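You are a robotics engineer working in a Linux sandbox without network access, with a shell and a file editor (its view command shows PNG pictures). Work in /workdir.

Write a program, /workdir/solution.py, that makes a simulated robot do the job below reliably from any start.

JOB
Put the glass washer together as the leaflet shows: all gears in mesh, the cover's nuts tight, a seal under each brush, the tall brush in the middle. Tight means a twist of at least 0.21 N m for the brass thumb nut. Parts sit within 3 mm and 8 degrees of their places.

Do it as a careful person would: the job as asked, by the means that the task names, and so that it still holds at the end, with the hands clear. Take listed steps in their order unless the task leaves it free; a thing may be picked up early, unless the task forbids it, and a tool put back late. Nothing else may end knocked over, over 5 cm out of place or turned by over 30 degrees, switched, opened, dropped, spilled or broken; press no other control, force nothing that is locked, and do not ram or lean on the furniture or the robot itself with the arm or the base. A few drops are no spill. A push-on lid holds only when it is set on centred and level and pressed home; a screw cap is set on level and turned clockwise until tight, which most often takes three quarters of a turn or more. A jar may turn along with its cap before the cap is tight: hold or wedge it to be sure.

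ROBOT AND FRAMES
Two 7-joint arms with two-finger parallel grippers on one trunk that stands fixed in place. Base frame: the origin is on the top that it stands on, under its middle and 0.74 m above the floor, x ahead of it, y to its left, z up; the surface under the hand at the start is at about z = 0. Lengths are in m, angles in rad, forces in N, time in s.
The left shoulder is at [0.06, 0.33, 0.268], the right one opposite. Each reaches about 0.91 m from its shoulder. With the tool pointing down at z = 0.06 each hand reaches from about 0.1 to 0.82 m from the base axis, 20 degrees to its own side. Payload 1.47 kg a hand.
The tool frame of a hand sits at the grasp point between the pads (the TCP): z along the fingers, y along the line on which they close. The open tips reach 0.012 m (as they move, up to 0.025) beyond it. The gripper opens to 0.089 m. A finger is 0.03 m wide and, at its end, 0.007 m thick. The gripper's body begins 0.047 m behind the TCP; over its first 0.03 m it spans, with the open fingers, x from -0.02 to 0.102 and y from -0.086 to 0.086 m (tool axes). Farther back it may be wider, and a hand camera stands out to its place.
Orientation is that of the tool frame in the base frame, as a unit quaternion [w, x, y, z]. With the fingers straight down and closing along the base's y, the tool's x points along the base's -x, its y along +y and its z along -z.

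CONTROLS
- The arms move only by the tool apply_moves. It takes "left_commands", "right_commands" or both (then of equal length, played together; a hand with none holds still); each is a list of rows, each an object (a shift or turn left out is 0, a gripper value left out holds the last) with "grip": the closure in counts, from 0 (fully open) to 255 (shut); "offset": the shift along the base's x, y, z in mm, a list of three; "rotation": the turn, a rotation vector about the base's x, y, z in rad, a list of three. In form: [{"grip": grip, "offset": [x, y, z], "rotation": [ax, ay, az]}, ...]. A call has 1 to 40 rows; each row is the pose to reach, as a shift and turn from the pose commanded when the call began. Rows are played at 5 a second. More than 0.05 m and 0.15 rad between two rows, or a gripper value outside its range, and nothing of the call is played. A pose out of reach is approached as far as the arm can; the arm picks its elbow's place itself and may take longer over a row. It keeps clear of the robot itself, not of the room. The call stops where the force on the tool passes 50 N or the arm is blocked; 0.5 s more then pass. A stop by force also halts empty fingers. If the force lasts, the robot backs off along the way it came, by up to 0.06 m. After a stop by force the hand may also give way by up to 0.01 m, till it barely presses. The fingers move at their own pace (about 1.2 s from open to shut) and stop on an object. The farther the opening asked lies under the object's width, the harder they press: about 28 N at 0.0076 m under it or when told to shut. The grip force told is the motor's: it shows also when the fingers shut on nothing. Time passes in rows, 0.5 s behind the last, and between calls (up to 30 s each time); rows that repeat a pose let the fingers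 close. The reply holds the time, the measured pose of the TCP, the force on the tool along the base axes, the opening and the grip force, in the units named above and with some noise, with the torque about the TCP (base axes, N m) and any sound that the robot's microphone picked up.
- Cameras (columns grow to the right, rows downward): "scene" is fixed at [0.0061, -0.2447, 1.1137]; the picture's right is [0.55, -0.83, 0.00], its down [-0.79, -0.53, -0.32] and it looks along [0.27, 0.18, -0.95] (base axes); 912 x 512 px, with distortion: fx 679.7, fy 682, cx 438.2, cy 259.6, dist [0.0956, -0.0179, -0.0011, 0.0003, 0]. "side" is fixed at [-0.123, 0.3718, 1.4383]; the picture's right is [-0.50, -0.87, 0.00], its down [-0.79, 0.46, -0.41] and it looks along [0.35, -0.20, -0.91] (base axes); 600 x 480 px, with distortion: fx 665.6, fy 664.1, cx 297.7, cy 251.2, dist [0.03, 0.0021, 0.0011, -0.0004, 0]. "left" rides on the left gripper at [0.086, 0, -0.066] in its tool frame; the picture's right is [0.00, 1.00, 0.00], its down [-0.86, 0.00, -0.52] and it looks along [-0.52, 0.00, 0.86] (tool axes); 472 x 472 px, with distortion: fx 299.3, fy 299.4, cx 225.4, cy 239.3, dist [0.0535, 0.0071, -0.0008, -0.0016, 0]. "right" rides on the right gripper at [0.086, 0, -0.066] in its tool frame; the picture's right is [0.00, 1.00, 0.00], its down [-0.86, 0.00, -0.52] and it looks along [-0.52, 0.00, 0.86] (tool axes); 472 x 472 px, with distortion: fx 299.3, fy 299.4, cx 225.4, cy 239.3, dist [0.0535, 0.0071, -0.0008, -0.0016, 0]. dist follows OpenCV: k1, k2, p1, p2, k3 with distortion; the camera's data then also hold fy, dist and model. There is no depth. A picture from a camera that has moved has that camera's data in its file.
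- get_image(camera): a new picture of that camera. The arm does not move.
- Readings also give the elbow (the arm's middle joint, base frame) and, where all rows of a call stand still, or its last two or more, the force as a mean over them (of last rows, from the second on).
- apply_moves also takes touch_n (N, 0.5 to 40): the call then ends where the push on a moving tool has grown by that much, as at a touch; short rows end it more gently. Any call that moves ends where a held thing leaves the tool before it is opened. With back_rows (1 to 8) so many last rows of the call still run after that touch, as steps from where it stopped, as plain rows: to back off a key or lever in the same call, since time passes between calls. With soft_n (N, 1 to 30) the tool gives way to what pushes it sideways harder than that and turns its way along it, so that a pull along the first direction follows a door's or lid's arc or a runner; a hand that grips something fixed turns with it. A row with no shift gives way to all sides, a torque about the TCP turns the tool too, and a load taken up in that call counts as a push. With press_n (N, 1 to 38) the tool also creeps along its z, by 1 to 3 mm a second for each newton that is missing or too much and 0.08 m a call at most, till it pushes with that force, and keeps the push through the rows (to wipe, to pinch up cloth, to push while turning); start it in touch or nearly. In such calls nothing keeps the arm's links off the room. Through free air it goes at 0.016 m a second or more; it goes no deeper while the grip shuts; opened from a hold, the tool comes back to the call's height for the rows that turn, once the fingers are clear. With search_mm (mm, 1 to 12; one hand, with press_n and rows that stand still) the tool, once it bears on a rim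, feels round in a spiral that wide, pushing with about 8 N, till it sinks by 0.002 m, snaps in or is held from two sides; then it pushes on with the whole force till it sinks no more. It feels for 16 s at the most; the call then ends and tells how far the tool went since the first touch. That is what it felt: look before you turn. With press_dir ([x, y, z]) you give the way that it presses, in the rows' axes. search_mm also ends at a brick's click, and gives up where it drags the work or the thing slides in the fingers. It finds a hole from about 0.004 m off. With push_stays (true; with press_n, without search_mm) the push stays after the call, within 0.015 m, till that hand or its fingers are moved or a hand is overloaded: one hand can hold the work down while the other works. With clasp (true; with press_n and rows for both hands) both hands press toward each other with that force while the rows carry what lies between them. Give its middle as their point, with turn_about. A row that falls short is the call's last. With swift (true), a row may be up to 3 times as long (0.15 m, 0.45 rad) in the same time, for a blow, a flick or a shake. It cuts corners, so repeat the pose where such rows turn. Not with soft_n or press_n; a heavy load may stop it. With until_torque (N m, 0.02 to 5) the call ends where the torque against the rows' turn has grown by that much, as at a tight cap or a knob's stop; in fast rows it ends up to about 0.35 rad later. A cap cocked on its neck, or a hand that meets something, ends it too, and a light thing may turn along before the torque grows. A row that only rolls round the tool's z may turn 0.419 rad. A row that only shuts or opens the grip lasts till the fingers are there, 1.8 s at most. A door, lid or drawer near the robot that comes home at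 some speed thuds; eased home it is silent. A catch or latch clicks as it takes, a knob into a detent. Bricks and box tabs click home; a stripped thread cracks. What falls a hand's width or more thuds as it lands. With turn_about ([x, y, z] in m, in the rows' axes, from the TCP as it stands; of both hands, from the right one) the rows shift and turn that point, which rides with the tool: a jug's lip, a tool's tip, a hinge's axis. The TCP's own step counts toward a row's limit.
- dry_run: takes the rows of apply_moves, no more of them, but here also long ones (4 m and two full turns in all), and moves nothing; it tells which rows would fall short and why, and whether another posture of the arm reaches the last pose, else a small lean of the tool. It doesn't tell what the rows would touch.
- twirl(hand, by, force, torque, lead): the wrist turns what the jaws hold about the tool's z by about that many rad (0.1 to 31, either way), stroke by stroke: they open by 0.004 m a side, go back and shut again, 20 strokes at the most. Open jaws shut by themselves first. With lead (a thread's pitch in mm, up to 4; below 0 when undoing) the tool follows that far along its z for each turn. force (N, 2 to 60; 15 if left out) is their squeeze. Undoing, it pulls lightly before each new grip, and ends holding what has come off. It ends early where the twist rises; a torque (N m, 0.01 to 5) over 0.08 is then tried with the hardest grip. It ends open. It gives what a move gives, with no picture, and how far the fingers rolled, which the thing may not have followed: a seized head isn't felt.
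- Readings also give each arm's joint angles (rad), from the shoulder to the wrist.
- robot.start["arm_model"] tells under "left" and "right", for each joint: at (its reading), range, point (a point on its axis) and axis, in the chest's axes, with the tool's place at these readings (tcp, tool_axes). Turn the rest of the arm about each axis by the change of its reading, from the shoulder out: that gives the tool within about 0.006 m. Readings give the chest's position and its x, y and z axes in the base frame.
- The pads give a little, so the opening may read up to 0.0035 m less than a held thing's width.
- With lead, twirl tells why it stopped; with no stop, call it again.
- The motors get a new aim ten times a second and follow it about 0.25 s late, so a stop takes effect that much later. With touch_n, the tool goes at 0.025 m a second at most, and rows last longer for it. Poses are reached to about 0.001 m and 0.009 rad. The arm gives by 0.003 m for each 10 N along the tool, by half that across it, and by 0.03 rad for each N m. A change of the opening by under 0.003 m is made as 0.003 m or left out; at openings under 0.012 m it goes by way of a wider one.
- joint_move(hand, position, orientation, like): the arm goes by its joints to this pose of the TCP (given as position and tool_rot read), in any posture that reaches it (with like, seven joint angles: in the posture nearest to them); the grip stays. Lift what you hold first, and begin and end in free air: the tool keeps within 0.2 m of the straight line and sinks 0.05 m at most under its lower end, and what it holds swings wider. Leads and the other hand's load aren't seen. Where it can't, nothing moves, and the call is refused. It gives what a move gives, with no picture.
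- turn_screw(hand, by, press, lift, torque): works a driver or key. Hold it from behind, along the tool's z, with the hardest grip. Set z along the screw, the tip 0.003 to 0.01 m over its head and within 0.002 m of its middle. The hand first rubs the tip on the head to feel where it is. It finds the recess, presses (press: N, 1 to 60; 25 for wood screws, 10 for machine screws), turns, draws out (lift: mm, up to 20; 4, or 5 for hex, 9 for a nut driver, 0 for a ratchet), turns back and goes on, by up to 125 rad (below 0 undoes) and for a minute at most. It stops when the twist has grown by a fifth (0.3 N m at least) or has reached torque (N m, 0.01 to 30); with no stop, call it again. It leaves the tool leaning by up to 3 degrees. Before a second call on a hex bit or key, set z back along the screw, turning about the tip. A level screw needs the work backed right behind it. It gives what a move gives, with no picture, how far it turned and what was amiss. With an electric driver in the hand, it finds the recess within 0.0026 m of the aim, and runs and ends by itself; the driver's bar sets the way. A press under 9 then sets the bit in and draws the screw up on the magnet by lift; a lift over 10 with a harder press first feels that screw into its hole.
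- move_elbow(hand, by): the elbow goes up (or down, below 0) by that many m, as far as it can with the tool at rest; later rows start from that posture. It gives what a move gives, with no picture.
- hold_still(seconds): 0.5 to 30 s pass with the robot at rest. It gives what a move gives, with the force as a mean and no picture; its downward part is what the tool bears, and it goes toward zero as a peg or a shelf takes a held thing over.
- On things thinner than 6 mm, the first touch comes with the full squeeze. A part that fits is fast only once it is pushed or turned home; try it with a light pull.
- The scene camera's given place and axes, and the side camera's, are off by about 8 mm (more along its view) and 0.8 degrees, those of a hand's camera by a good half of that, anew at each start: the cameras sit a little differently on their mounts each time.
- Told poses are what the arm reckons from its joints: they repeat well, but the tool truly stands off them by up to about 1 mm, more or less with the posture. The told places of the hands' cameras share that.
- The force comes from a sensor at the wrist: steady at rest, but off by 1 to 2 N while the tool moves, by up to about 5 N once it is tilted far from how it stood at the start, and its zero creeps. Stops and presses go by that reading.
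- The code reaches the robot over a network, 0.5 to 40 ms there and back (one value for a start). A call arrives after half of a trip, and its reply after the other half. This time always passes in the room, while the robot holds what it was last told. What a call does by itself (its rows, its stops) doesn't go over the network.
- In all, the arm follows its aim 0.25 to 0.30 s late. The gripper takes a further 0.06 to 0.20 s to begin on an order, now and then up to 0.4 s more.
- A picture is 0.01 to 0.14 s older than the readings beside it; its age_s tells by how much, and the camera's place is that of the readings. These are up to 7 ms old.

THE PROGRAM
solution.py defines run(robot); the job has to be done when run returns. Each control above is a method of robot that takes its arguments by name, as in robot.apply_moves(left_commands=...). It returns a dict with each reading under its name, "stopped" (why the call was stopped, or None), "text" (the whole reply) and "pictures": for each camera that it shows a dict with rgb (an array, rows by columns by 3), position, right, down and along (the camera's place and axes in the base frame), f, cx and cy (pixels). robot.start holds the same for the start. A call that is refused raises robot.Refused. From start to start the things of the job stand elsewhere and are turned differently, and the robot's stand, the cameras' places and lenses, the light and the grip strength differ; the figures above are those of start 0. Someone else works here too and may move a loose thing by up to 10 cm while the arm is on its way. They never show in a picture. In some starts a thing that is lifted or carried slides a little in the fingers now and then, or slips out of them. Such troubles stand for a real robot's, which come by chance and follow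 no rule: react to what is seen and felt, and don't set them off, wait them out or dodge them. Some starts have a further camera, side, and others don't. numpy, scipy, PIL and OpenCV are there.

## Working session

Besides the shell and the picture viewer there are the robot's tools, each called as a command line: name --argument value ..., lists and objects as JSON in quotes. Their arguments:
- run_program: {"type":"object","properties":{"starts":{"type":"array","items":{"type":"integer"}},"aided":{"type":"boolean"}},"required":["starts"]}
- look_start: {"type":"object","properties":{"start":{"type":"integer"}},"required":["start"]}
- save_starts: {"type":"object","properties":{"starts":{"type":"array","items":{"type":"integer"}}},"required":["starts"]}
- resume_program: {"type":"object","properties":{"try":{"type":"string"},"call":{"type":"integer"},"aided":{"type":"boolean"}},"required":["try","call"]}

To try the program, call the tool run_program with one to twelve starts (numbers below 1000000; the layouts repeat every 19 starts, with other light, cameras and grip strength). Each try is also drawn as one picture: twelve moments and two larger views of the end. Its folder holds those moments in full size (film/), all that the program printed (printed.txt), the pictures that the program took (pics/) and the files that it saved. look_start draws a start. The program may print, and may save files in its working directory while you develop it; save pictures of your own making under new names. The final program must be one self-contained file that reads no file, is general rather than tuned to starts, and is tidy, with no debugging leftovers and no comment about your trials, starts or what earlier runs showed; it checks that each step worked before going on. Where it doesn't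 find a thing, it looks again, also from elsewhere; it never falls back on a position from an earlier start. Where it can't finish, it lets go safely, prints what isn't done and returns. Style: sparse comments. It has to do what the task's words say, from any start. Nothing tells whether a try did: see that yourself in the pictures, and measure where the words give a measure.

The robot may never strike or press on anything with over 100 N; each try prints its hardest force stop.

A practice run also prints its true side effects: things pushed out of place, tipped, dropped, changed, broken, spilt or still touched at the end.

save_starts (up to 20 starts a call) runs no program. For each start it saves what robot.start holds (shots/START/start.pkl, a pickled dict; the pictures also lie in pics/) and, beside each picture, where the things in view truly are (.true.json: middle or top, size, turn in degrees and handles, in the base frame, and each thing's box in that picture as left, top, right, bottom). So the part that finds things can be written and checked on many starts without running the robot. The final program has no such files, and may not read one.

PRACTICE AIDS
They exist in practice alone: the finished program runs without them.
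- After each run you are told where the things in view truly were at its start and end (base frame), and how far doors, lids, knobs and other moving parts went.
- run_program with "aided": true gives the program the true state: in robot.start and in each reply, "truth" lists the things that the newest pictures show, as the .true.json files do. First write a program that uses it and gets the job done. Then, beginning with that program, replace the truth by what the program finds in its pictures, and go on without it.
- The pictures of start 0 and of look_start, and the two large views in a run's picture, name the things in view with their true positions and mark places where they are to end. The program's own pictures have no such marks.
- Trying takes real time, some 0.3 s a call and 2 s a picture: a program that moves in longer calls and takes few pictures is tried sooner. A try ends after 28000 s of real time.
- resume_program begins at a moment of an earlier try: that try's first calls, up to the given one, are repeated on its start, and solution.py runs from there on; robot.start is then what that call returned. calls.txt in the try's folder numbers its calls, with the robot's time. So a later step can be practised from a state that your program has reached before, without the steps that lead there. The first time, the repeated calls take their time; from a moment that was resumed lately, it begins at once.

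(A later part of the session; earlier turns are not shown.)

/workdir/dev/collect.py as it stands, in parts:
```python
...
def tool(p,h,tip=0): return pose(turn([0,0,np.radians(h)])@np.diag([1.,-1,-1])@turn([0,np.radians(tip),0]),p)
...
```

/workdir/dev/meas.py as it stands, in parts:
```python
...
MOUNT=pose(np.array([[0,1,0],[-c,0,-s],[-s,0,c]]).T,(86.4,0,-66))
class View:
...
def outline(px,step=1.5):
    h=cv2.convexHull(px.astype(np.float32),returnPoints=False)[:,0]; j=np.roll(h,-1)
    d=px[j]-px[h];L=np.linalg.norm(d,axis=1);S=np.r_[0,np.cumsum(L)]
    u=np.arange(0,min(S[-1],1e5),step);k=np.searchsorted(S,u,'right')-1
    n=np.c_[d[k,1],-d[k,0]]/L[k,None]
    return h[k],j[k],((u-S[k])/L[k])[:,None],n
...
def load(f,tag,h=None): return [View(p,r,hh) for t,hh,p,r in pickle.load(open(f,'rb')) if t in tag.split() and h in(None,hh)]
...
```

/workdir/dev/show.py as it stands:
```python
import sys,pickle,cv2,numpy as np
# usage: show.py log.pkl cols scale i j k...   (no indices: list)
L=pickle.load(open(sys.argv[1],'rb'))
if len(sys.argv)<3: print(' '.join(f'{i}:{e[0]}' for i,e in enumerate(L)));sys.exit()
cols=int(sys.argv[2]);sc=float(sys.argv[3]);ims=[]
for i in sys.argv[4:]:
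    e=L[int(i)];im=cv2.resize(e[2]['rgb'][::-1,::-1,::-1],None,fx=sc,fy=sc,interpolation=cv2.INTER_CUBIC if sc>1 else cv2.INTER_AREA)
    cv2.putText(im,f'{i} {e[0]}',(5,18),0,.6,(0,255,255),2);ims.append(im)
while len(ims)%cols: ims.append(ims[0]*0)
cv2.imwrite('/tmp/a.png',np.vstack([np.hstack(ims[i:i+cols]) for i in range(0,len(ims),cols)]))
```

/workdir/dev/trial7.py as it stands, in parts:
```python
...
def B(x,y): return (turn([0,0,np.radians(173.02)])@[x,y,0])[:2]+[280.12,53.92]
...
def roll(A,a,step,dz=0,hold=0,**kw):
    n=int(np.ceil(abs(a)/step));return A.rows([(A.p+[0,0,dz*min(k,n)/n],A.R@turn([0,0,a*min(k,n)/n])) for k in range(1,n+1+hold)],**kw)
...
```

```bash
cd /workdir && python dev/show.py runs/006_start0/log.pkl 4 1 2 3 4 8 22 30 33 38; cp /tmp/a.png /tmp/b.png; python dev/show.py runs/007_start0/log.pkl 4 1 0 1 8 11; cp /tmp/a.png /tmp/c.png; python dev/show.py runs/005_start0/log.pkl 4 1 4 6 26 32; python -c "
import cv2,numpy as np
cv2.imwrite('/tmp/a.png',np.vstack([cv2.imread(f'/tmp/{k}.png') for k in 'bca']))"
```

```text
(no output)
```

View /tmp/a.png

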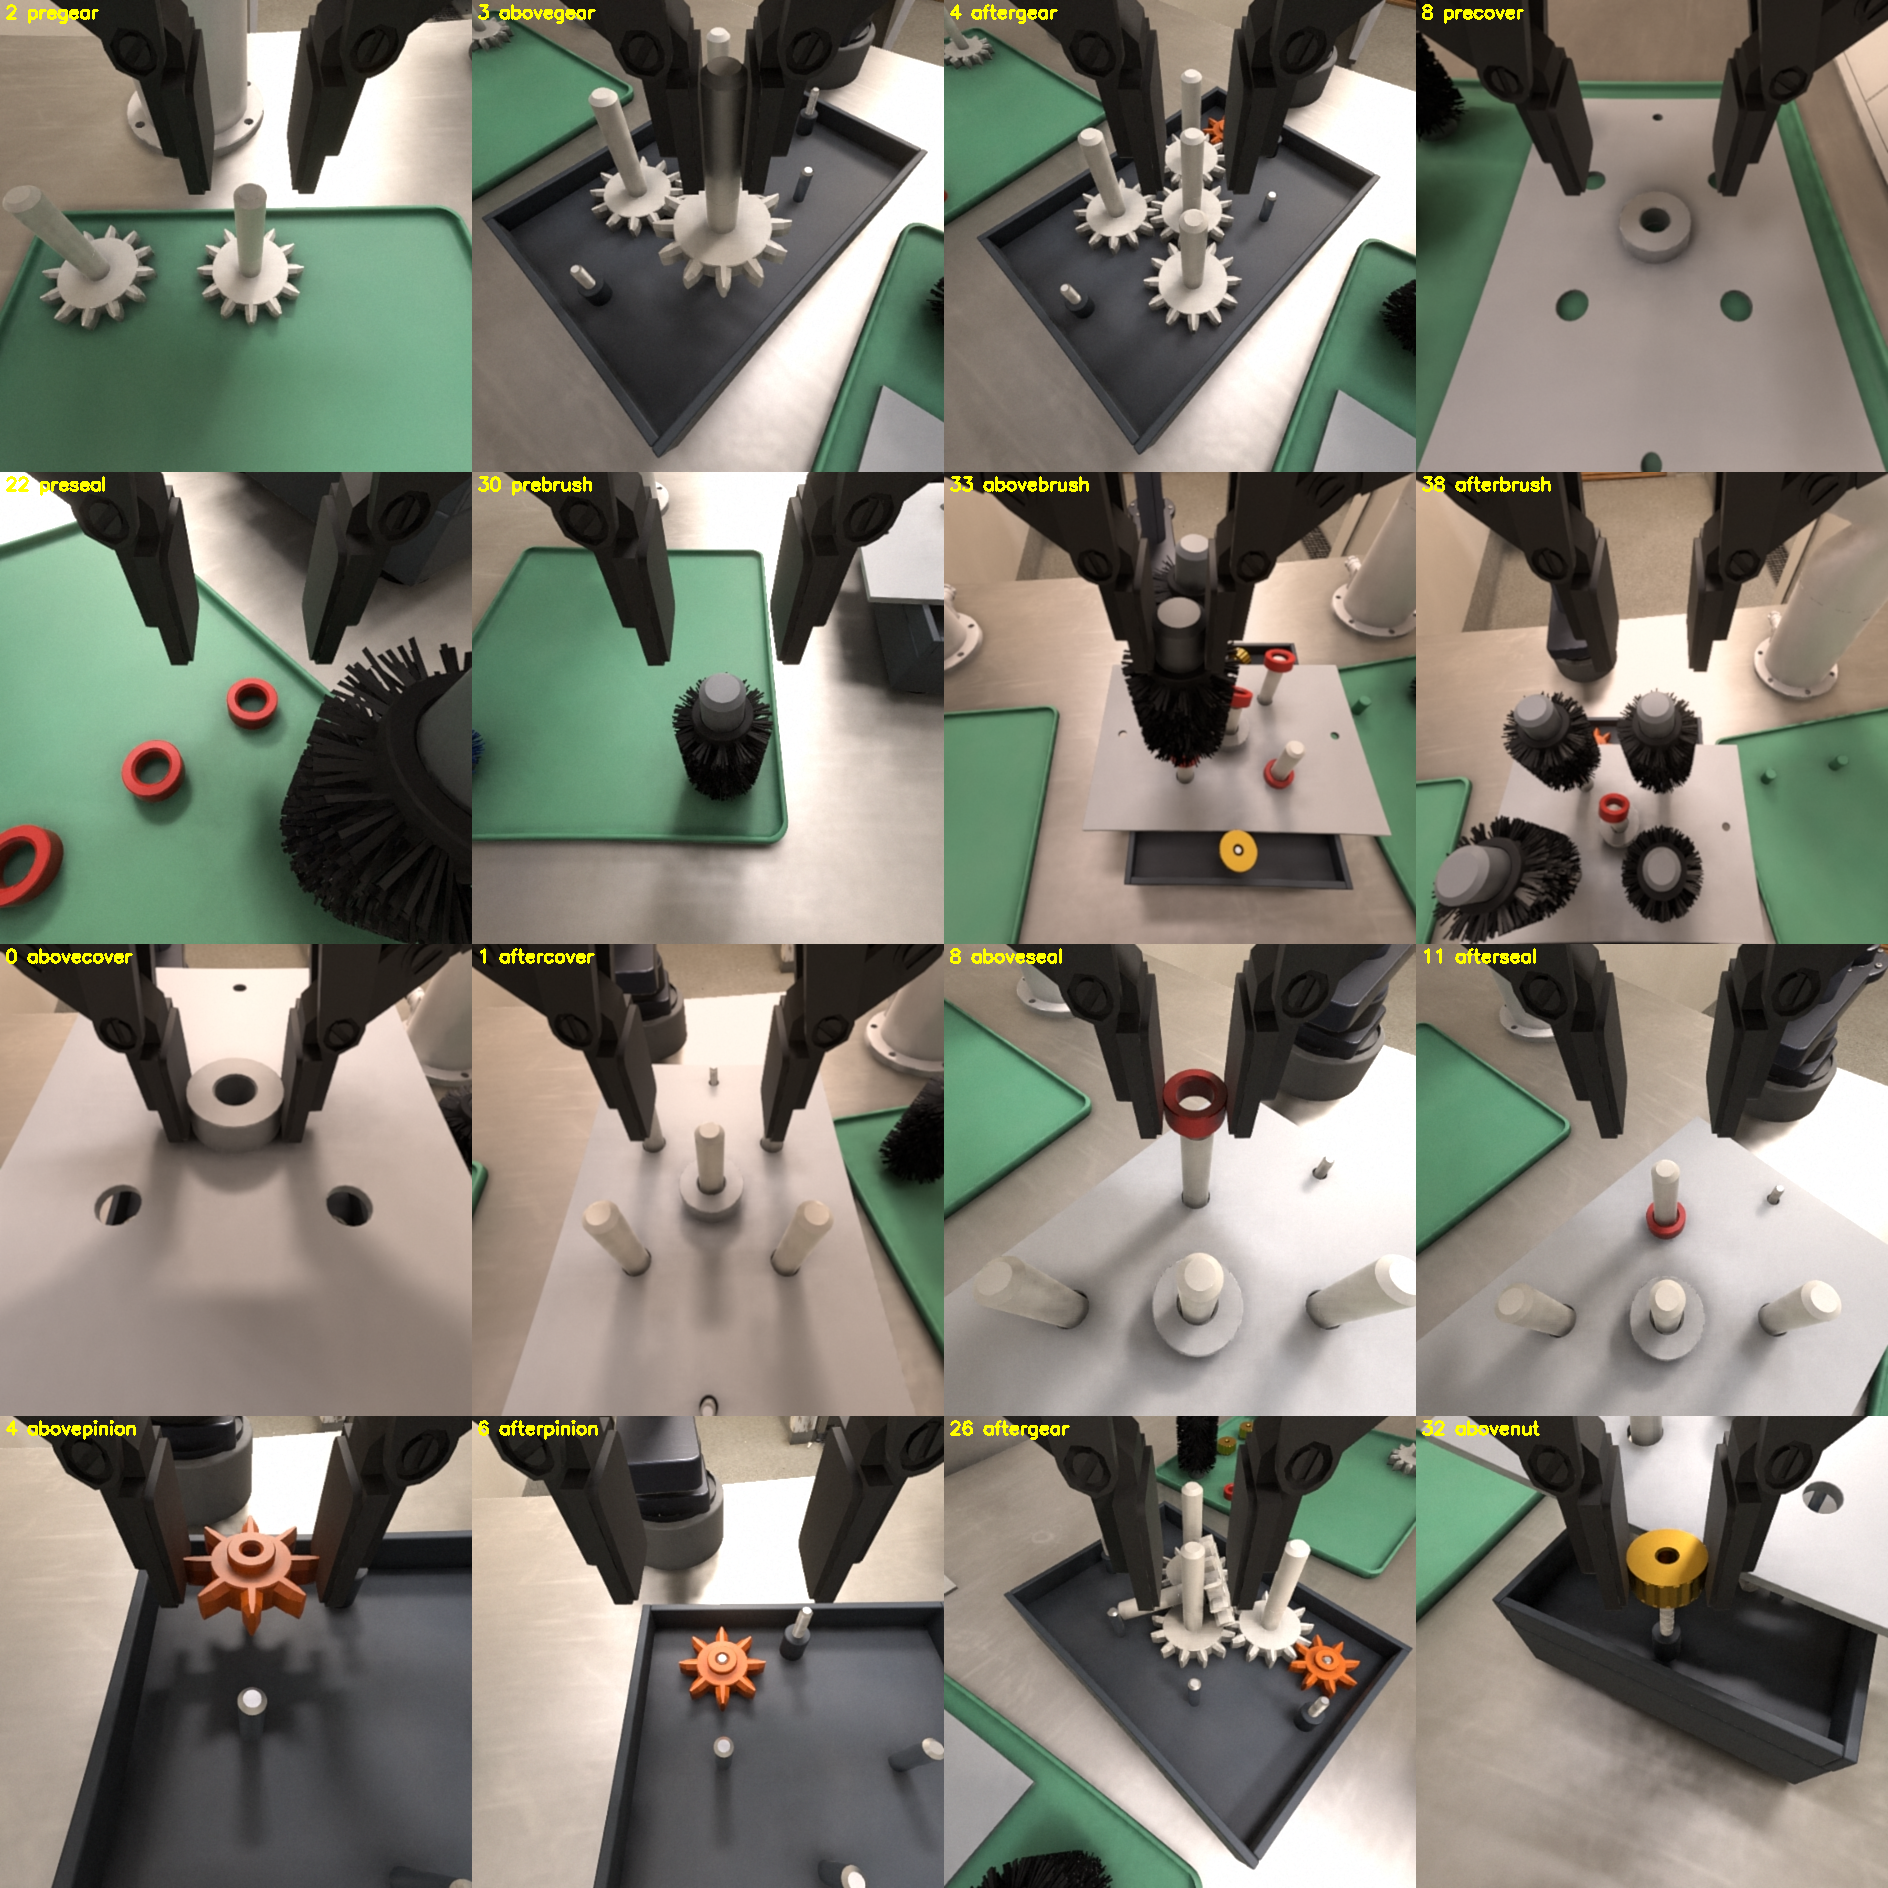

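```bash
cd /workdir && python - <<'E'
import pickle,numpy as np,sys
sys.path.insert(0,'dev')
from meas import *
for s in range(0,19,3):
    st=pickle.load(open(f'shots/{s}/start.pkl','rb'))
    for h in('left','right'):
        v=View(st['pictures'][h],st,h);M=np.linalg.inv(v.tool)@v.told
        p=v.pic
        print(s,h,M[:3,3],Rot.from_matrix(MOUNT[:3,:3].T@M[:3,:3]).as_rotvec()*1000,p['rgb'].shape,p['f'],p['cx'],p['cy'],p['along'],st[h+'_tool_rot'])
print(st.keys(),p.keys());print(st['text'][:1500])
E
```

```text
0 left [ 86.4    0.57 -65.7 ] [ 0.55 -1.21  0.86] (472, 472, 3) 299.3 225.4 239.3 [ 0.52 -0.   -0.86] [0.0, -0.001, 1.0, 0.0]
0 right [ 86.9    0.57 -66.6 ] [ 0.6  -0.97  0.96] (472, 472, 3) 299.3 225.4 239.3 [ 0.52  0.   -0.86] [0.0, -0.001, 1.0, 0.0]
3 left [ 86.13   0.52 -65.63] [-1.17 -0.18  1.21] (472, 472, 3) 299.3 225.4 239.3 [ 0.52 -0.   -0.86] [-0.001, -0.003, 1.0, -0.003]
3 right [ 86.4   0.6 -66.4] [ 0.69 -0.45 -1.08] (472, 472, 3) 299.3 225.4 239.3 [ 0.52 -0.   -0.86] [0.0, 0.0, 1.0, 0.0]
6 left [ 86.6   -0.53 -65.7 ] [-2.27  0.09  0.79] (472, 472, 3) 299.3 225.4 239.3 [ 0.52  0.   -0.85] [0.0, -0.001, 1.0, 0.0]
6 right [ 86.4  -0.5 -66.2] [-1.15  0.02  0.71] (472, 472, 3) 299.3 225.4 239.3 [ 0.52  0.   -0.86] [0.0, 0.0, 1.0, 0.0]
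9 left [ 87.     0.47 -65.7 ] [ 0.83 -0.72 -0.78] (472, 472, 3) 299.3 225.4 239.3 [ 0.52  0.   -0.86] [0.0, -0.001, 1.0, 0.0]
9 right [ 86.8    0.47 -66.1 ] [ 0.46  0.07 -0.89] (472, 472, 3) 299.3 225.4 239.3 [ 0.52  0.   -0.86] [0.0, -0.001, 1.0, 0.0]
12 left [ 86.5   0.3 -65.6] [-0.43  0.34  0.89] (472, 472, 3) 299.3 225.4 239.3 [ 0.52  0.   -0.86] [0.0, 0.0, 1.0, 0.0]
12 right [ 86.7   0.6 -66.7] [ 0.02 -0.03  0.68] (472, 472, 3) 299.3 225.4 239.3 [ 0.52 -0.   -0.86] [0.0, 0.0, 1.0, 0.0]
15 left [ 86.5    0.47 -65.6 ] [-0.84 -0.32  0.46] (472, 472, 3) 299.3 225.4 239.3 [ 0.52  0.   -0.86] [0.0, -0.001, 1.0, 0.0]
15 right [ 86.9    0.65 -66.5 ] [-1.15 -0.74 -0.13] (472, 472, 3) 299.3 225.4 239.3 [ 0.52  0.   -0.86] [0.0, -0.002, 1.0, 0.0]
18 left [ 86.17  -0.4  -65.67] [1.08 0.24 0.43] (472, 472, 3) 299.3 225.4 239.3 [ 0.52  0.   -0.86] [0.001, 0.0, 1.0, 0.0]
18 right [ 85.6  -0.5 -66.4] [ 0.33 -0.08  0.09] (472, 472, 3) 299.3 225.4 239.3 [ 0.52 -0.   -0.86] [0.0, 0.0, 1.0, 0.0]
dict_keys(['stopped', 'text', 'time', 'left_position', 'left_tool_rot', 'left_contact_force', 'left_ft_torque', 'left_finger_gap', 'left_grip_force', 'left_joint angles', 'left_elbow', 'right_position', 'right_tool_rot', 'right_contact_force', 'right_ft_torque', 'right_finger_gap', 'right_grip_force', 'right_joint angles', 'right_elbow', 'chest position', 'chest axes', 'head pan, tilt', 'pictures', 'arm_model']) dict_keys(['position', 'right', 'down', 'along', 'f', 'cx', 'cy', 'fy', 'dist', 'model', 'age_s', 'rgb'])
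time: 0.0
left_position: [0.3568, 0.1619, 0.3296]
left_tool_rot: [0.001, 0.0, 1.0, 0.0]
left_contact_force: [0.0, 0.0, 0.0]
left_ft_torque: [0.0, 0.0, 0.0]
left_finger_gap: 0.0888
left_grip_force: 0.0
left_joint angles: [0.956, -0.503, -0.339, 2.192, -0.162, 1.429, -2.461]
left_elbow: [0.018, 0.4201, 0.5488]
right_position: [0.3015, -0.1075, 0.3518]
right_tool_rot: [0.0, 0.0, 1.0, 0.0]
right_contact_force: [0.0, 0.0, 0.0]
right_ft_torque: [0.0, 0.0, 0.0]
right_finger_gap: 0.0888
right_grip_force: 0.0
right_joint angles: [0.787, -0.503, -0.031, 2.157, -0.016, 1.487, -2.381]
right_elbow: [-0.0059, -0.3989, 0.55]
chest position: [0.0, -0.0002, 0.268]
chest axes: [[1.0, 0.0004, 0.0], [-0.0004, 1.0, 0.0], [0.0, 0.0, 1.0]]
head pan, tilt: [0.3, 1.051]
```

```bash
mkdir -p /workdir/src && cd /workdir && cat > src/a_shapes.py <<'E'
"""Puts the glass washer together. Lengths are in mm, headings and leans in degrees."""
from dataclasses import dataclass
from itertools import product

import cv2
import numpy as np
from scipy.spatial.transform import Rotation

inverse = np.linalg.inv
UP = np.array([0.0, 0.0, 1.0])


class Trouble(Exception):
    """A step did not work."""


# ---------------------------------------------------------------- geometry

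def length(vectors):
    return np.linalg.norm(vectors, axis=-1)


def wrap(angle, period=360):
    return (angle + period / 2) % period - period / 2


def azimuth(vector):
    return np.degrees(np.arctan2(vector[1], vector[0]))


def toward(heading):
    a = np.radians(heading)
    return np.stack([np.cos(a), np.sin(a), 0 * a], -1)


def turn(vector):
    return cv2.Rodrigues(np.array(vector, float))[0]


def turn_between(start, end):
    return Rotation.from_matrix(end[:3, :3] @ start[:3, :3].T).as_rotvec()


def frame(position=(0, 0, 0), rotation=np.eye(3)):
    pose = np.eye(4)
    pose[:3, :3], pose[:3, 3] = rotation, position
    return pose


def upright(x, y, z=0, yaw=0):
    return frame((x, y, z), turn(np.radians(yaw) * UP))


def nudge(change):
    """A small shift in mm and turn in mrad."""
    return frame(change[:3], turn(np.array(change[3:6]) / 1000))


def nudged(pose, change):
    return frame(pose[:3, 3] + change[:3], nudge(change)[:3, :3] @ pose[:3, :3])


def raised(pose, by):
    return frame(by * UP) @ pose


def at_height(pose, z):
    return raised(pose, z - pose[2, 3])


def spun(pose, by):
    return frame(pose[:3, 3], turn(np.radians(by) * UP) @ pose[:3, :3])


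def carry(pose, points):
    return np.asarray(points) @ pose[:3, :3].T + pose[:3, 3]


def apart(a, b):
    return length(a[:2, 3] - b[:2, 3])


def tool_pose(position, heading, lean=0):
    """The camera sits toward the heading; a positive lean swings the fingers that way."""
    down = turn(np.radians(heading) * UP) @ np.diag([1.0, -1.0, -1.0])
    return frame(position, down @ turn([0, np.radians(lean), 0]))


def heading_of(tool):
    return wrap(azimuth(tool[:, 1]) + 90)


# ---------------------------------------------------------------- the parts

@dataclass(eq=False)
class Piece:
    """A convex bit of a part, and how its outline stands out in a picture."""
    points: np.ndarray
    contrast: str = None


@dataclass(eq=False)
class Kind:
    name: str
    count: int
    pieces: list
    columns: list      # x, y, radius and top of upright cylinders that enclose it
    width: float = 0   # between the pads
    hold: float = 0    # height of the fingertips over its underside
    period: float = 0  # turn that maps it onto itself, 0 if it is round

    @property
    def height(self):
        return max(column[3] for column in self.columns)


@dataclass(eq=False)
class Part:
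    kind: Kind
    pose: np.ndarray

    @property
    def position(self):
        return self.pose[:3, 3]


def rings(*profile, at=(0, 0), n=24):
    around = toward(np.arange(n) * 360 / n)
    return np.vstack([radius * around + (*at, z) for radius, z in profile])


def box(xs, ys, zs):
    return np.array(list(product(xs, ys, zs)), float)


def teeth(count, profile, contrast):
    tooth = [(r, side * w, z) for r, w, z in profile for side in (-1, 1)]
    return [Piece(carry(upright(0, 0, 0, k * 360 / count), tooth), contrast) for k in range(count)]


def slab(top):
    return [(x, y, 16, top) for x in np.linspace(-112, 112, 11) for y in np.linspace(-74, 74, 8)]


def brush(name, count, height):
    pieces = [Piece(rings((23, 5), (23, height - 24)), 'fuzzy'),
              Piece(rings((11, height - 20), (11, height - 2), (9, height)), 'any')]
    return Kind(name, count, pieces, [(0, 0, 26, height - 20), (0, 0, 11, height)], 22, height - 18)


PITCH = 40.85
PINS = [(PITCH, PITCH), (0, 0), (-PITCH, PITCH), (-PITCH, -PITCH), (PITCH, -PITCH)]
DRIVE_PIN = (89.0, PITCH)
STUDS = [(-102.85, 0), (102.85, 0)]
TRAY_TOP, FLOOR, RIM, PIN_TOP, DRIVE_PIN_TOP, STUD_TOP, SHAFT_TOP = 5, 50.3, 68, 80.5, 66.5, 88, 135.3
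PLATE, BOSS = 4.5, 20.5

BASE = Kind('base', 1,
            [Piece(box((-124.6, 124.6), (-86.7, 86.7), [RIM]), 'dark'),
             Piece(rings((2.9, DRIVE_PIN_TOP - 1.3), (1.9, DRIVE_PIN_TOP), at=DRIVE_PIN), 'glint')]
            + [Piece(rings((4, PIN_TOP - 2), (2.5, PIN_TOP), at=p), 'glint') for p in PINS]
            + [Piece(rings((3, 72), (3, STUD_TOP - 1), (2, STUD_TOP), at=p), 'glint') for p in STUDS],
            slab(FLOOR) + [(*p, 4, PIN_TOP) for p in PINS] + [(*p, 4, STUD_TOP) for p in STUDS])
PINION = Kind('pinion', 1,
              [Piece(rings((13.3, 0), (13.3, 12)), 'warm'), Piece(rings((3.3, 16)), 'any')]
              + teeth(8, [(12, 3, 2), (12, 3, 10), (12, 1, 12), (18, 2.5, 2), (18, 2.5, 10),
                          (23, .5, 0), (23, .5, 12)], 'warm'),
              [(0, 0, 23, 12), (0, 0, 8, 16)], 43, 2.5, 45)
GEAR = Kind('gear', 5,
            [Piece(rings((23, 0), (23, 12)), 'any'), Piece(rings((7, 12), (7, 83), (5, 85)), 'any')]
            + teeth(12, [(22, 3, 2), (22, 3, 10), (22, 1, 12), (28.5, 2.7, 2), (28.5, 2.7, 10),
                         (33, .7, 0), (33, .7, 12)], 'any'),
            [(0, 0, 33, 12), (0, 0, 7, 85)], 14, 50, 30)
COVER = Kind('cover', 1,
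             [Piece(box((-125, 125), (-87, 87), [PLATE]), 'any'), Piece(rings((19, BOSS)), 'any'),
              Piece(rings((7.9, BOSS + .1)), 'dark')]
             + [Piece(rings((7.9, PLATE + .1), at=p), 'dark') for p in PINS if any(p)]
             + [Piece(rings((3.9, PLATE + .1), at=p), 'dark') for p in STUDS],
             slab(PLATE) + [(0, 0, 19, BOSS)], 38, 6.5, 180)
NUT = Kind('nut', 2, [Piece(rings((13.8, 4), (13.8, 15.3)), 'warm'), Piece(rings((4.15, 15.4)), 'dark')],
           [(0, 0, 14, 15.3)], 28, 4)
SEAL = Kind('seal', 5, [Piece(rings((12.5, 0), (12.5, 10)), 'warm')], [(0, 0, 12.5, 10)], 25, 2)
SHORT_BRUSH = brush('short brush', 4, 110)
TALL_BRUSH = brush('tall brush', 1, 150)


def fingertip(gap):
    """How far the fingers reach beyond the TCP at this opening."""
    return np.sqrt(55 ** 2 - (gap / 2 - 9) ** 2) - 29.9


def finger_pieces(gap):
    tip, half = fingertip(gap), gap / 2

    def plate(width, ys, end):
        return np.vstack([box((-width, width), ys, (tip - 50, end - 2)), box((2 - width, width - 2), ys, [end])])

    knuckle = np.vstack([box((-16, 19), (half + 1, half + 21), [tip - 40]),
                         box((-16, 21), (half + 1, half + 52), [tip - 63]), box((0, 24), (4, 60), [-52])])
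    one = [Piece(plate(15.07, (half + .12, half + 2), tip - .98), 'dark'),
           Piece(plate(15.54, (half + 2, half + 7.07), tip - .13), 'dark'),
           Piece(box((-15, 16), (half + 4, half + 13.5), (tip - 50, tip - 10.5))), Piece(knuckle)]
    return one + [Piece(piece.points * (1, -1, 1), piece.contrast) for piece in one]
E
```

```text
(no output)
```

```bash
cd /workdir && python - <<'E'
import re
s=open('src/a_shapes.py').read()
s=s.replace('''    points: np.ndarray
    contrast: str = None
''','''    points: np.ndarray
    contrast: str = None
    level: float = None  # higher pieces hide lower ones

    def __post_init__(self):
        if self.level is None:
            self.level = self.points[:, 2].max()
''')
s=s.replace('''[RIM]), 'dark'),
''','''[RIM]), 'dark'),
             Piece(box((-124.6, 124.6), (-86.7, 86.7), (0, RIM))),
''')
s=s.replace("box((-125, 125), (-87, 87), [PLATE]), 'any'), Piece(rings((19, BOSS))","box((-125, 125), (-87, 87), (0, PLATE)), 'any'), Piece(rings((19, BOSS))")
s=s.replace('''tip - .98), 'dark'),''','''tip - .98), 'dark', 1000),''').replace('''tip - .13), 'dark'),''','''tip - .13), 'dark', 1000),''')
s=s.replace('''(tip - 50, tip - 10.5))), Piece(knuckle)]''','''(tip - 50, tip - 10.5)), None, 1001),
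           Piece(knuckle, None, 1001)]''').replace("piece.contrast) for piece in one]","piece.contrast, piece.level) for piece in one]")
open('src/a_shapes.py','w').write(s)
E
cat > src/b_vision.py <<'E'


# ---------------------------------------------------------------- measuring in pictures

MOUNT = frame((86.4, 0, -66), turn([0, -0.5436, 0]) @ turn(np.pi / 2 * UP))


class View:
    """A picture of a hand camera."""

    def __init__(self, picture, position, gap, mount):
        axes = np.stack([picture['right'], picture['down'], picture['along']], 1)
        self.tool = frame(position, Rotation.from_matrix(axes).as_matrix() @ MOUNT[:3, :3].T)
        self.gap, self.mount = gap, mount
        self.focal = np.array([picture['f'], picture.get('fy', picture['f'])])
        self.centre = np.array([picture['cx'], picture['cy']])
        self.distortion = np.array(picture.get('dist', [0] * 5), float)
        self.rgb = picture['rgb'].astype(np.float32)
        grey = self.rgb.mean(2)
        self.channels = {'any': self.rgb, 'dark': -grey, 'glint': 80 * np.log(grey + 10),
                         'fuzzy': cv2.GaussianBlur(-160 * np.log(grey + 20), (0, 0), 2),
                         'warm': 125 * (self.rgb[..., 0] - grey) / (grey + 10)}

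    @property
    def camera(self):
        return self.tool @ self.mount

    def pixels(self, points):
        """Projects points that are given in the camera's frame."""
        x, y = np.clip(points[:, :2] / np.maximum(points[:, 2:], 1), -4, 4).T
        k1, k2, p1, p2, k3 = self.distortion
        r = np.minimum(x * x + y * y, 2)
        gain = 1 + r * (k1 + r * (k2 + r * k3)) + 2 * (p1 * y + p2 * x)
        return np.c_[x * gain + p2 * r, y * gain + p1 * r] * self.focal + self.centre

    def project(self, points):
        return self.pixels(carry(inverse(self.camera), points))

    def on_plane(self, pixels, z):
        flat = cv2.undistortPoints(((pixels - self.centre) / self.focal).reshape(-1, 1, 2), np.eye(3), self.distortion)
        rays = np.c_[flat[:, 0], np.ones(len(flat))] @ self.camera[:3, :3].T
        return self.camera[:3, 3] + rays * (z - self.camera[2, 3]) / np.minimum(rays[:, 2:], -0.01)

    def layers(self, parts, hand=True):
        """For each pixel, the level of the highest known piece that covers it."""
        image = np.full(self.rgb.shape[:2], -100, np.float32)
        for pieces, pose in [(p.kind.pieces, p.pose) for p in parts] + hand * [(finger_pieces(self.gap), self.tool)]:
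            self.outlines(pieces, inverse(self.camera) @ pose, pose[2, 3], image)
        return image

    def outlines(self, pieces, relative, z, layers, step=1.5):
        """Paints pieces into the layers; gives points along their outlines, as pixels too, and their normals."""
        found = []
        for piece in pieces:
            points = piece.points
            seen = carry(relative, points)
            if seen[:, 2].max() < 30:
                continue
            if seen[:, 2].min() < 20:
                points = clipped(points, seen[:, 2] - 20)
                seen = carry(relative, points)
            flat = seen[:, :2] / seen[:, 2:] * self.focal
            hull = cv2.convexHull(flat.astype(np.float32), returnPoints=False)[:, 0]
            hull = np.r_[hull, hull[0]]
            way = np.r_[0, np.cumsum(length(np.diff(flat[hull], axis=0)))]
            stops = np.linspace(0, way[-1], int(np.clip(way[-1] / step, 6, 1500)), endpoint=False)
            weighted = np.c_[points[hull], np.ones(len(hull))] / seen[hull, 2:]
            weighted = np.stack([np.interp(stops, way, column) for column in weighted.T], 1)
            points = weighted[:, :3] / weighted[:, 3:]
            pixels = self.pixels(carry(relative, points))
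            along = np.roll(pixels, -1, 0) - np.roll(pixels, 1, 0)
            paint(layers, pixels, z + piece.level)
            found.append((piece, points, pixels, along[:, ::-1] * (1, -1) / (length(along)[:, None] + 1e-9)))
        return found

    def edges(self, pixels, normals, contrast, reach):
        """Offsets along the normals to the best edges nearby, and whether there are any."""
        steps = np.arange(-reach - 1, reach + 1.01, .25)
        spots = (pixels[:, None] + normals[:, None] * steps[:, None]).astype(np.float32)
        profiles = cv2.remap(self.channels[contrast], spots, None, cv2.INTER_CUBIC, borderMode=cv2.BORDER_REPLICATE)
        slope, steps = profiles[:, :-6] - profiles[:, 6:], steps[3:-3]
        if contrast == 'any':
            slope = length(slope) / 1.7
        peaks = (slope[:, 1:-1] >= slope[:, :-2]) & (slope[:, 1:-1] >= slope[:, 2:])
        best = np.argmax(peaks * slope[:, 1:-1] * np.exp(-.35 * (steps[1:-1] / reach) ** 2), 1)
        rows = np.arange(len(best))
        before, top, after = (slope[rows, best + k] for k in range(3))
        fine = np.clip(.5 * (before - after) / np.minimum(before - 2 * top + after, -1e-6), -1, 1)
        return steps[best + 1] + .25 * fine, peaks[rows, best] & (top > 4)

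    def match(self, pieces, relative, z, layers, reach):
        """Rows of point, edge pixel, normal and weight, and the share of the outline in view that lies on edges."""
        layers, rows, hits = layers.copy(), [np.zeros((0, 8))], [np.zeros(8)]
        for piece, points, pixels, normals in self.outlines(pieces, relative, z, layers):
            level = z + piece.level
            free = ((sample(layers, pixels + 2 * normals, np.inf) < level - .05)
                    & (sample(layers, pixels - 1.5 * normals, np.inf) < level + .05))
            if piece.contrast and free.any():
                points, pixels, normals = points[free], pixels[free], normals[free]
                weight = .2 if piece.contrast == 'fuzzy' else 1
                offsets, found = self.edges(pixels, normals, piece.contrast, reach + 5 * (1 - weight))
                rows.append(np.c_[points, pixels + normals * offsets[:, None], normals, weight + 0 * offsets][found])
                if weight == 1:
                    hits.append(found & (abs(offsets) < 1))
        return np.vstack(rows), np.concatenate(hits).mean()


def clipped(points, depth):
    """What remains of a convex set of points where depth is positive."""
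    front, back = depth > 0, depth <= 0
    share = depth[front, None] / (depth[front, None] - depth[back])
    cuts = points[front, None] + share[..., None] * (points[back] - points[front, None])
    return np.vstack([points[front], cuts.reshape(-1, 3)])


def sample(image, pixels, outside=0):
    column, row = np.round(pixels).astype(int).T
    inside = (column > 1) & (row > 1) & (column < image.shape[1] - 2) & (row < image.shape[0] - 2)
    return np.where(inside, image[row * inside, column * inside], outside)


def paint(layers, outline, level):
    low = np.clip(outline.min(0), 0, layers.shape[::-1]).astype(int)
    high = np.clip(outline.max(0) + 2, 0, layers.shape[::-1]).astype(int)
    window = layers[low[1]:high[1], low[0]:high[0]]
    if window.size:
        mask = cv2.fillPoly(np.zeros(window.shape, np.uint8), [np.round(outline - low).astype(np.int32)], 1)
        window[(mask > 0) & (window < level)] = level


def fit(sights, relatives, spread, reaches, start=None):
    """Finds the parameters that lay outlines on edges.

    A sight is (view, pieces, z, layers); relatives(parameters) gives each one's pose in its camera's frame.
    """
    prior = np.diag(np.array(spread, float) ** -2)
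    x = np.zeros(len(spread)) if start is None else np.array(start, float)

    def matches(reach):
        return [view.match(pieces, relative, z, layers, reach)
                for (view, pieces, z, layers), relative in zip(sights, relatives(x))]

    def misses(at):
        return np.concatenate([((sight[0].pixels(carry(relative, m[:, :3])) - m[:, 3:5]) * m[:, 5:7]).sum(1) * m[:, 7]
                               for sight, relative, (m, _) in zip(sights, relatives(at), matched)])

    for reach in reaches:
        matched = matches(reach)
        miss = misses(x)
        slopes = np.stack([(misses(x + e / 100) - miss) * 100 for e in np.eye(len(x))], 1)
        step = 0 * x
        for _ in range(8):
            weighted = slopes.T / (1 + ((miss + slopes @ step) * 4 / reach) ** 2)
            step = -np.linalg.solve(weighted @ slopes + prior, weighted @ miss + prior @ x)
        x = x + step
    return x, [share for _, share in matches(3)]


def slid(pose, change):
    """Moved about on its support."""
    return nudged(pose, np.r_[change[:2], 0, 0, 0, change[2]])


def measure(views, part, others, slack, companions=()):
    """Refines where a standing part is, together with those fixed to it; gives the pose and how well it matches."""
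    group = [part, *companions]
    pieces = [Piece(carry(inverse(part.pose) @ member.pose, piece.points), piece.contrast)
              for member in group for piece in member.kind.pieces]
    others = [other for other in others if other not in group]
    sights = [(view, pieces, part.position[2], view.layers(others)) for view in views]
    reach = max(slack * views[0].focal[0] / length(views[0].camera[:3, 3] - part.position), 3)
    x, shares = fit(sights, lambda x: [inverse(view.camera) @ slid(part.pose, x) for view in views],
                    (slack, slack, 200 if part.kind.period or part.kind is BASE else .01),
                    [reach, *np.geomspace(reach, 1.5, 4)])
    return slid(part.pose, x), max(shares)


def calibrate(views, base=None, others=()):
    """Finds how the camera sits on the hand: from the fingers, and from the base seen from several sides."""
    mount = views[0].mount
    sights = [(view, finger_pieces(view.gap), 0, view.layers([], hand=False)) for view in views]
    if base is None:
        x, _ = fit(sights, lambda x: [inverse(mount @ nudge(x))] * len(views), [10] * 3 + [3] * 3,
                   (25, 20, 15, 10, 5, 3, 2, 1.5))
        return mount @ nudge(x), None

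    def relatives(x):
        camera, place = inverse(mount @ nudge(x)), slid(base.pose, x[6:9])
        return [camera] * len(views) + [camera @ inverse(view.tool @ nudge(error)) @ place
                                        for view, error in zip(views, x[9:].reshape(-1, 6))]

    sights += [(view, BASE.pieces, 0, view.layers(others)) for view in views]
    x, _ = fit(sights, relatives, [10] * 8 + [50] + ([.2] * 3 + [.7] * 3) * len(views), (6, 5, 4, 3, 2, 1.5, 1.5))
    return mount @ nudge(x), slid(base.pose, x[6:9])
E
cat > dev/off.py <<'E'
# offline helpers: loads src into this namespace
import glob,json,pickle,sys,time
for f in sorted(glob.glob('/workdir/src/[a-y]_*.py')): exec(compile(open(f).read(),f,'exec'))
np.set_printoptions(precision=2,suppress=True,linewidth=190)
LOGS={int(f.split('start')[1].split('/')[0]):f for f in sorted(glob.glob('/workdir/runs/00[89]_start*/log.pkl'))}
def load(f,tag=None,h=None,mount=MOUNT):
    out=[]
    for t,hh,p,r in pickle.load(open(f,'rb')):
        if (tag is None or t in tag.split()) and h in(None,hh):
            v=View(p,1000*np.array(r[hh+'_position']),1000*r[hh+'_finger_gap'],mount);v.tag=t;v.hand=hh;out.append(v)
    return out
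NAMES={'glass washer base':BASE,'gear cover':COVER,'orange drive pinion':PINION,'white brush gear':GEAR,'shaft seal':SEAL,'short brush':SHORT_BRUSH}
def truth(s):
    D={}
    for f in glob.glob(f'/workdir/shots/{s%19}/pics/*.true.json'):
        j=json.load(open(f)); j=j['things'] if isinstance(j,dict) else j
        for t in j:
            c=np.array(t['centre'])*1000;k=NAMES[t['name']]
            D[tuple(c.round())]=Part(k,upright(c[0],c[1],0 if k is BASE else 5*(c[2]-k.height/2>2.5),t['yaw']))
    return list(D.values())
def tw(M):
    D=inverse(MOUNT)@M;return np.r_[D[:3,3],1000*turn_between(np.eye(4),D)]
def overlay(v,parts,S=2,crop=None,hand=True,text=''):
    im=cv2.resize(np.clip(v.rgb[:,:,::-1],0,255).astype(np.uint8),None,fx=S,fy=S,interpolation=cv2.INTER_CUBIC)
    L=v.layers(parts)
    for pcs,pose in [(p.kind.pieces,p.pose) for p in parts]+hand*[(finger_pieces(v.gap),v.tool)]:
        z=pose[2,3]
        for pc,X,p,n in v.outlines(pcs,inverse(v.camera)@pose,z,L):
            l=z+pc.level;free=(sample(L,p+2*n,np.inf)<l-.05)&(sample(L,p-1.5*n,np.inf)<l+.05)
            for q in p[free]: cv2.circle(im,tuple(int(a) for a in (q+.5)*S),int(S>3),(255,0,255) if pc.contrast else (255,255,0),-1)
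    if crop is not None:
        c=v.project(np.array([crop[0]],float))[0]*S;im=cv2.getRectSubPix(im,(crop[1],)*2,tuple(float(a) for a in np.clip(c,0,472*S-1)))
    im=im[::-1,::-1].copy();cv2.putText(im,text,(4,16),0,.55,(0,255,255),2);return im
def mont(ims,cols,out='/tmp/a.png'):
    ims=list(ims)
    while len(ims)%cols: ims.append(ims[0]*0)
    cv2.imwrite(out,np.vstack([np.hstack(ims[i:i+cols]) for i in range(0,len(ims),cols)]))
E
cat > dev/v1.py <<'E'
from off import *
M={}
for s,f in sorted(LOGS.items()):
    T=truth(s);B=[p for p in T if p.kind is BASE][0]
    for h in('left','right'):
        S=load(f,'survey',h)
        if not S: continue
        t=time.time();m1,_=calibrate(S[:1]);m,_=calibrate(S);V=load(f,'base',h,m1);o=''
        if len(V)>2:
            m2,b=calibrate(V,B,[p for p in T if p is not B]);o=f'{tw(m2)} {(b-B.pose)[:2,3]} {azimuth(b[:,0])-azimuth(B.pose[:,0]):.2f}';m1b=m2
        M[s,h]=m2 if o else m1
        print(s,h[0],tw(m1),o,'%.1fs'%(time.time()-t))
pickle.dump(M,open('/workdir/dev/mounts.pkl','wb'))
V=load(LOGS[4],'base','right',M[4,'right']);mont([overlay(v,truth(4)) for v in V],2)
E
cd dev && python v1.py
```

```text
0 l [-4.29  2.04 -5.3  -0.27  0.14 -2.31] [-4.69  1.22 -5.13 -8.02  2.92 -3.39] [ 0.33 -0.32] 0.05 0.7s
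0 r [ 1.62  1.97 12.78 -1.63  2.39  6.06] [ 1.57  1.28 12.98 -9.44  3.06  6.43] [ 0.11 -0.11] 0.04 0.7s
1 l [ 0.58 -3.46 -0.53  0.25  3.43  5.52] [ 0.42 -3.5  -0.79  0.37  4.63  5.65] [0.42 0.05] -0.04 0.7s
1 r [-0.24  1.67 -0.34  1.34 -0.92  2.52] [ 0.3   1.89 -0.72  3.69 -4.44  4.48] [-0.15  0.3 ] 0.01 0.7s
2 l [-0.21  0.25  4.74  0.42  1.62  6.5 ] [ 0.31  0.17  4.52  0.   -1.64  8.91] [-0.25 -0.09] -0.20 0.7s
2 r [ 0.36 -1.66 -4.47 -0.52 -0.69 -1.18] [ 0.46 -2.29 -4.45 -6.14 -1.15 -0.74] [-0.3  0.2] -0.25 0.7s
3 l [-1.64  2.11 -1.81 -1.76 -0.71 -1.01]  0.2s
4 l [ 2.4  -4.06 -2.32  0.55 -1.07 -7.15] [ 2.22 -4.82 -2.43 -7.23 -0.15 -8.72] [-0.06 -0.42] 0.04 0.7s
4 r [-0.62  1.4  -0.01  0.49  1.13  1.61] [-0.83  1.37 -0.2   0.05  2.77  1.58] [-0.24 -0.34] -0.01 0.7s
5 l [-3.18 -1.28  0.7  -0.71 -1.72 -2.31] [-2.6  -2.    0.73 -7.49 -6.04 -0.72] [ 0.43 -0.05] -0.03 0.7s
5 r [3.09 0.24 9.27 0.57 2.   0.86] [ 2.74 -0.31  9.12 -4.07  6.18  1.78] [0.09 0.06] 0.09 0.7s
6 l [-1.2  -2.97  0.23  0.74 -0.62  1.35]  0.1s
6 r [-4.33 -3.48  2.35  0.86  2.58  9.01]  0.1s
7 l [-0.51  1.63  0.37  1.2   2.65  5.41]  0.1s
8 l [ 3.45 -2.87  2.38  0.16 -0.56 -4.07] [ 3.43 -3.34  1.84 -3.77 -0.61 -5.27] [0.42 0.16] -0.17 0.7s
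8 r [ 1.85 -0.72  2.32 -0.51  3.02  2.95] [ 1.35 -1.34  2.38 -6.57  7.3   2.23] [1.14 0.32] -0.32 0.7s
9 l [-3.43  0.08 -2.21  0.72  1.2   1.32]  0.1s
9 r [-2.25 -7.37 -2.06  0.21 -2.65 -4.61]  0.1s
10 l [-4.55 -0.01  4.92  1.37 -0.7   0.31] [-4.31 -0.2   4.5   0.45 -2.64  0.54] [-0.14 -0.38] -0.33 0.7s
10 r [ 4.16  1.91  1.93  1.44 -2.32 -6.38] [ 4.11  2.    1.64  3.3  -1.78 -6.94] [ 0.62 -0.45] -0.42 0.7s
11 l [  0.5   -3.5  -10.38   0.51   1.79   7.39] [  1.17  -3.44 -10.91   1.63  -2.01  10.13] [ 0.88 -0.23] 0.17 0.6s
11 r [ 1.1  -1.91  4.93 -0.58  0.27  2.75] [ 1.42 -2.39  5.05 -5.46 -1.84  3.98] [ 0.81 -0.05] 0.12 0.7s
14 l [ 1.8  -0.31  2.54  0.83  1.23  3.22]  0.1s
14 r [ 2.36  3.01 -8.34  1.19  0.76  2.61]  0.1s
15 l [ 0.59 -0.59  3.84 -0.49  0.94  0.46] [ 0.61 -1.08  3.69 -5.01  0.71  0.49] [ 0.29 -0.41] -0.21 0.6s
15 r [ 1.63 -4.13  3.08  0.38  1.49  4.38] [ 1.72 -4.29  2.74 -1.03  1.25  5.54] [-0.16 -0.47] -0.09 0.7s
16 l [ 2.14  2.61  6.67 -0.3  -2.08 -1.63] [ 2.78  2.38  6.84 -2.5  -7.09  0.07] [ 0.56 -0.58] -0.12 0.7s
16 r [ 1.22 -1.03 -3.13  1.13  0.92 -0.59] [ 0.88 -0.87 -3.34  2.91  3.41 -1.32] [ 0.07 -0.06] -0.05 0.6s
```

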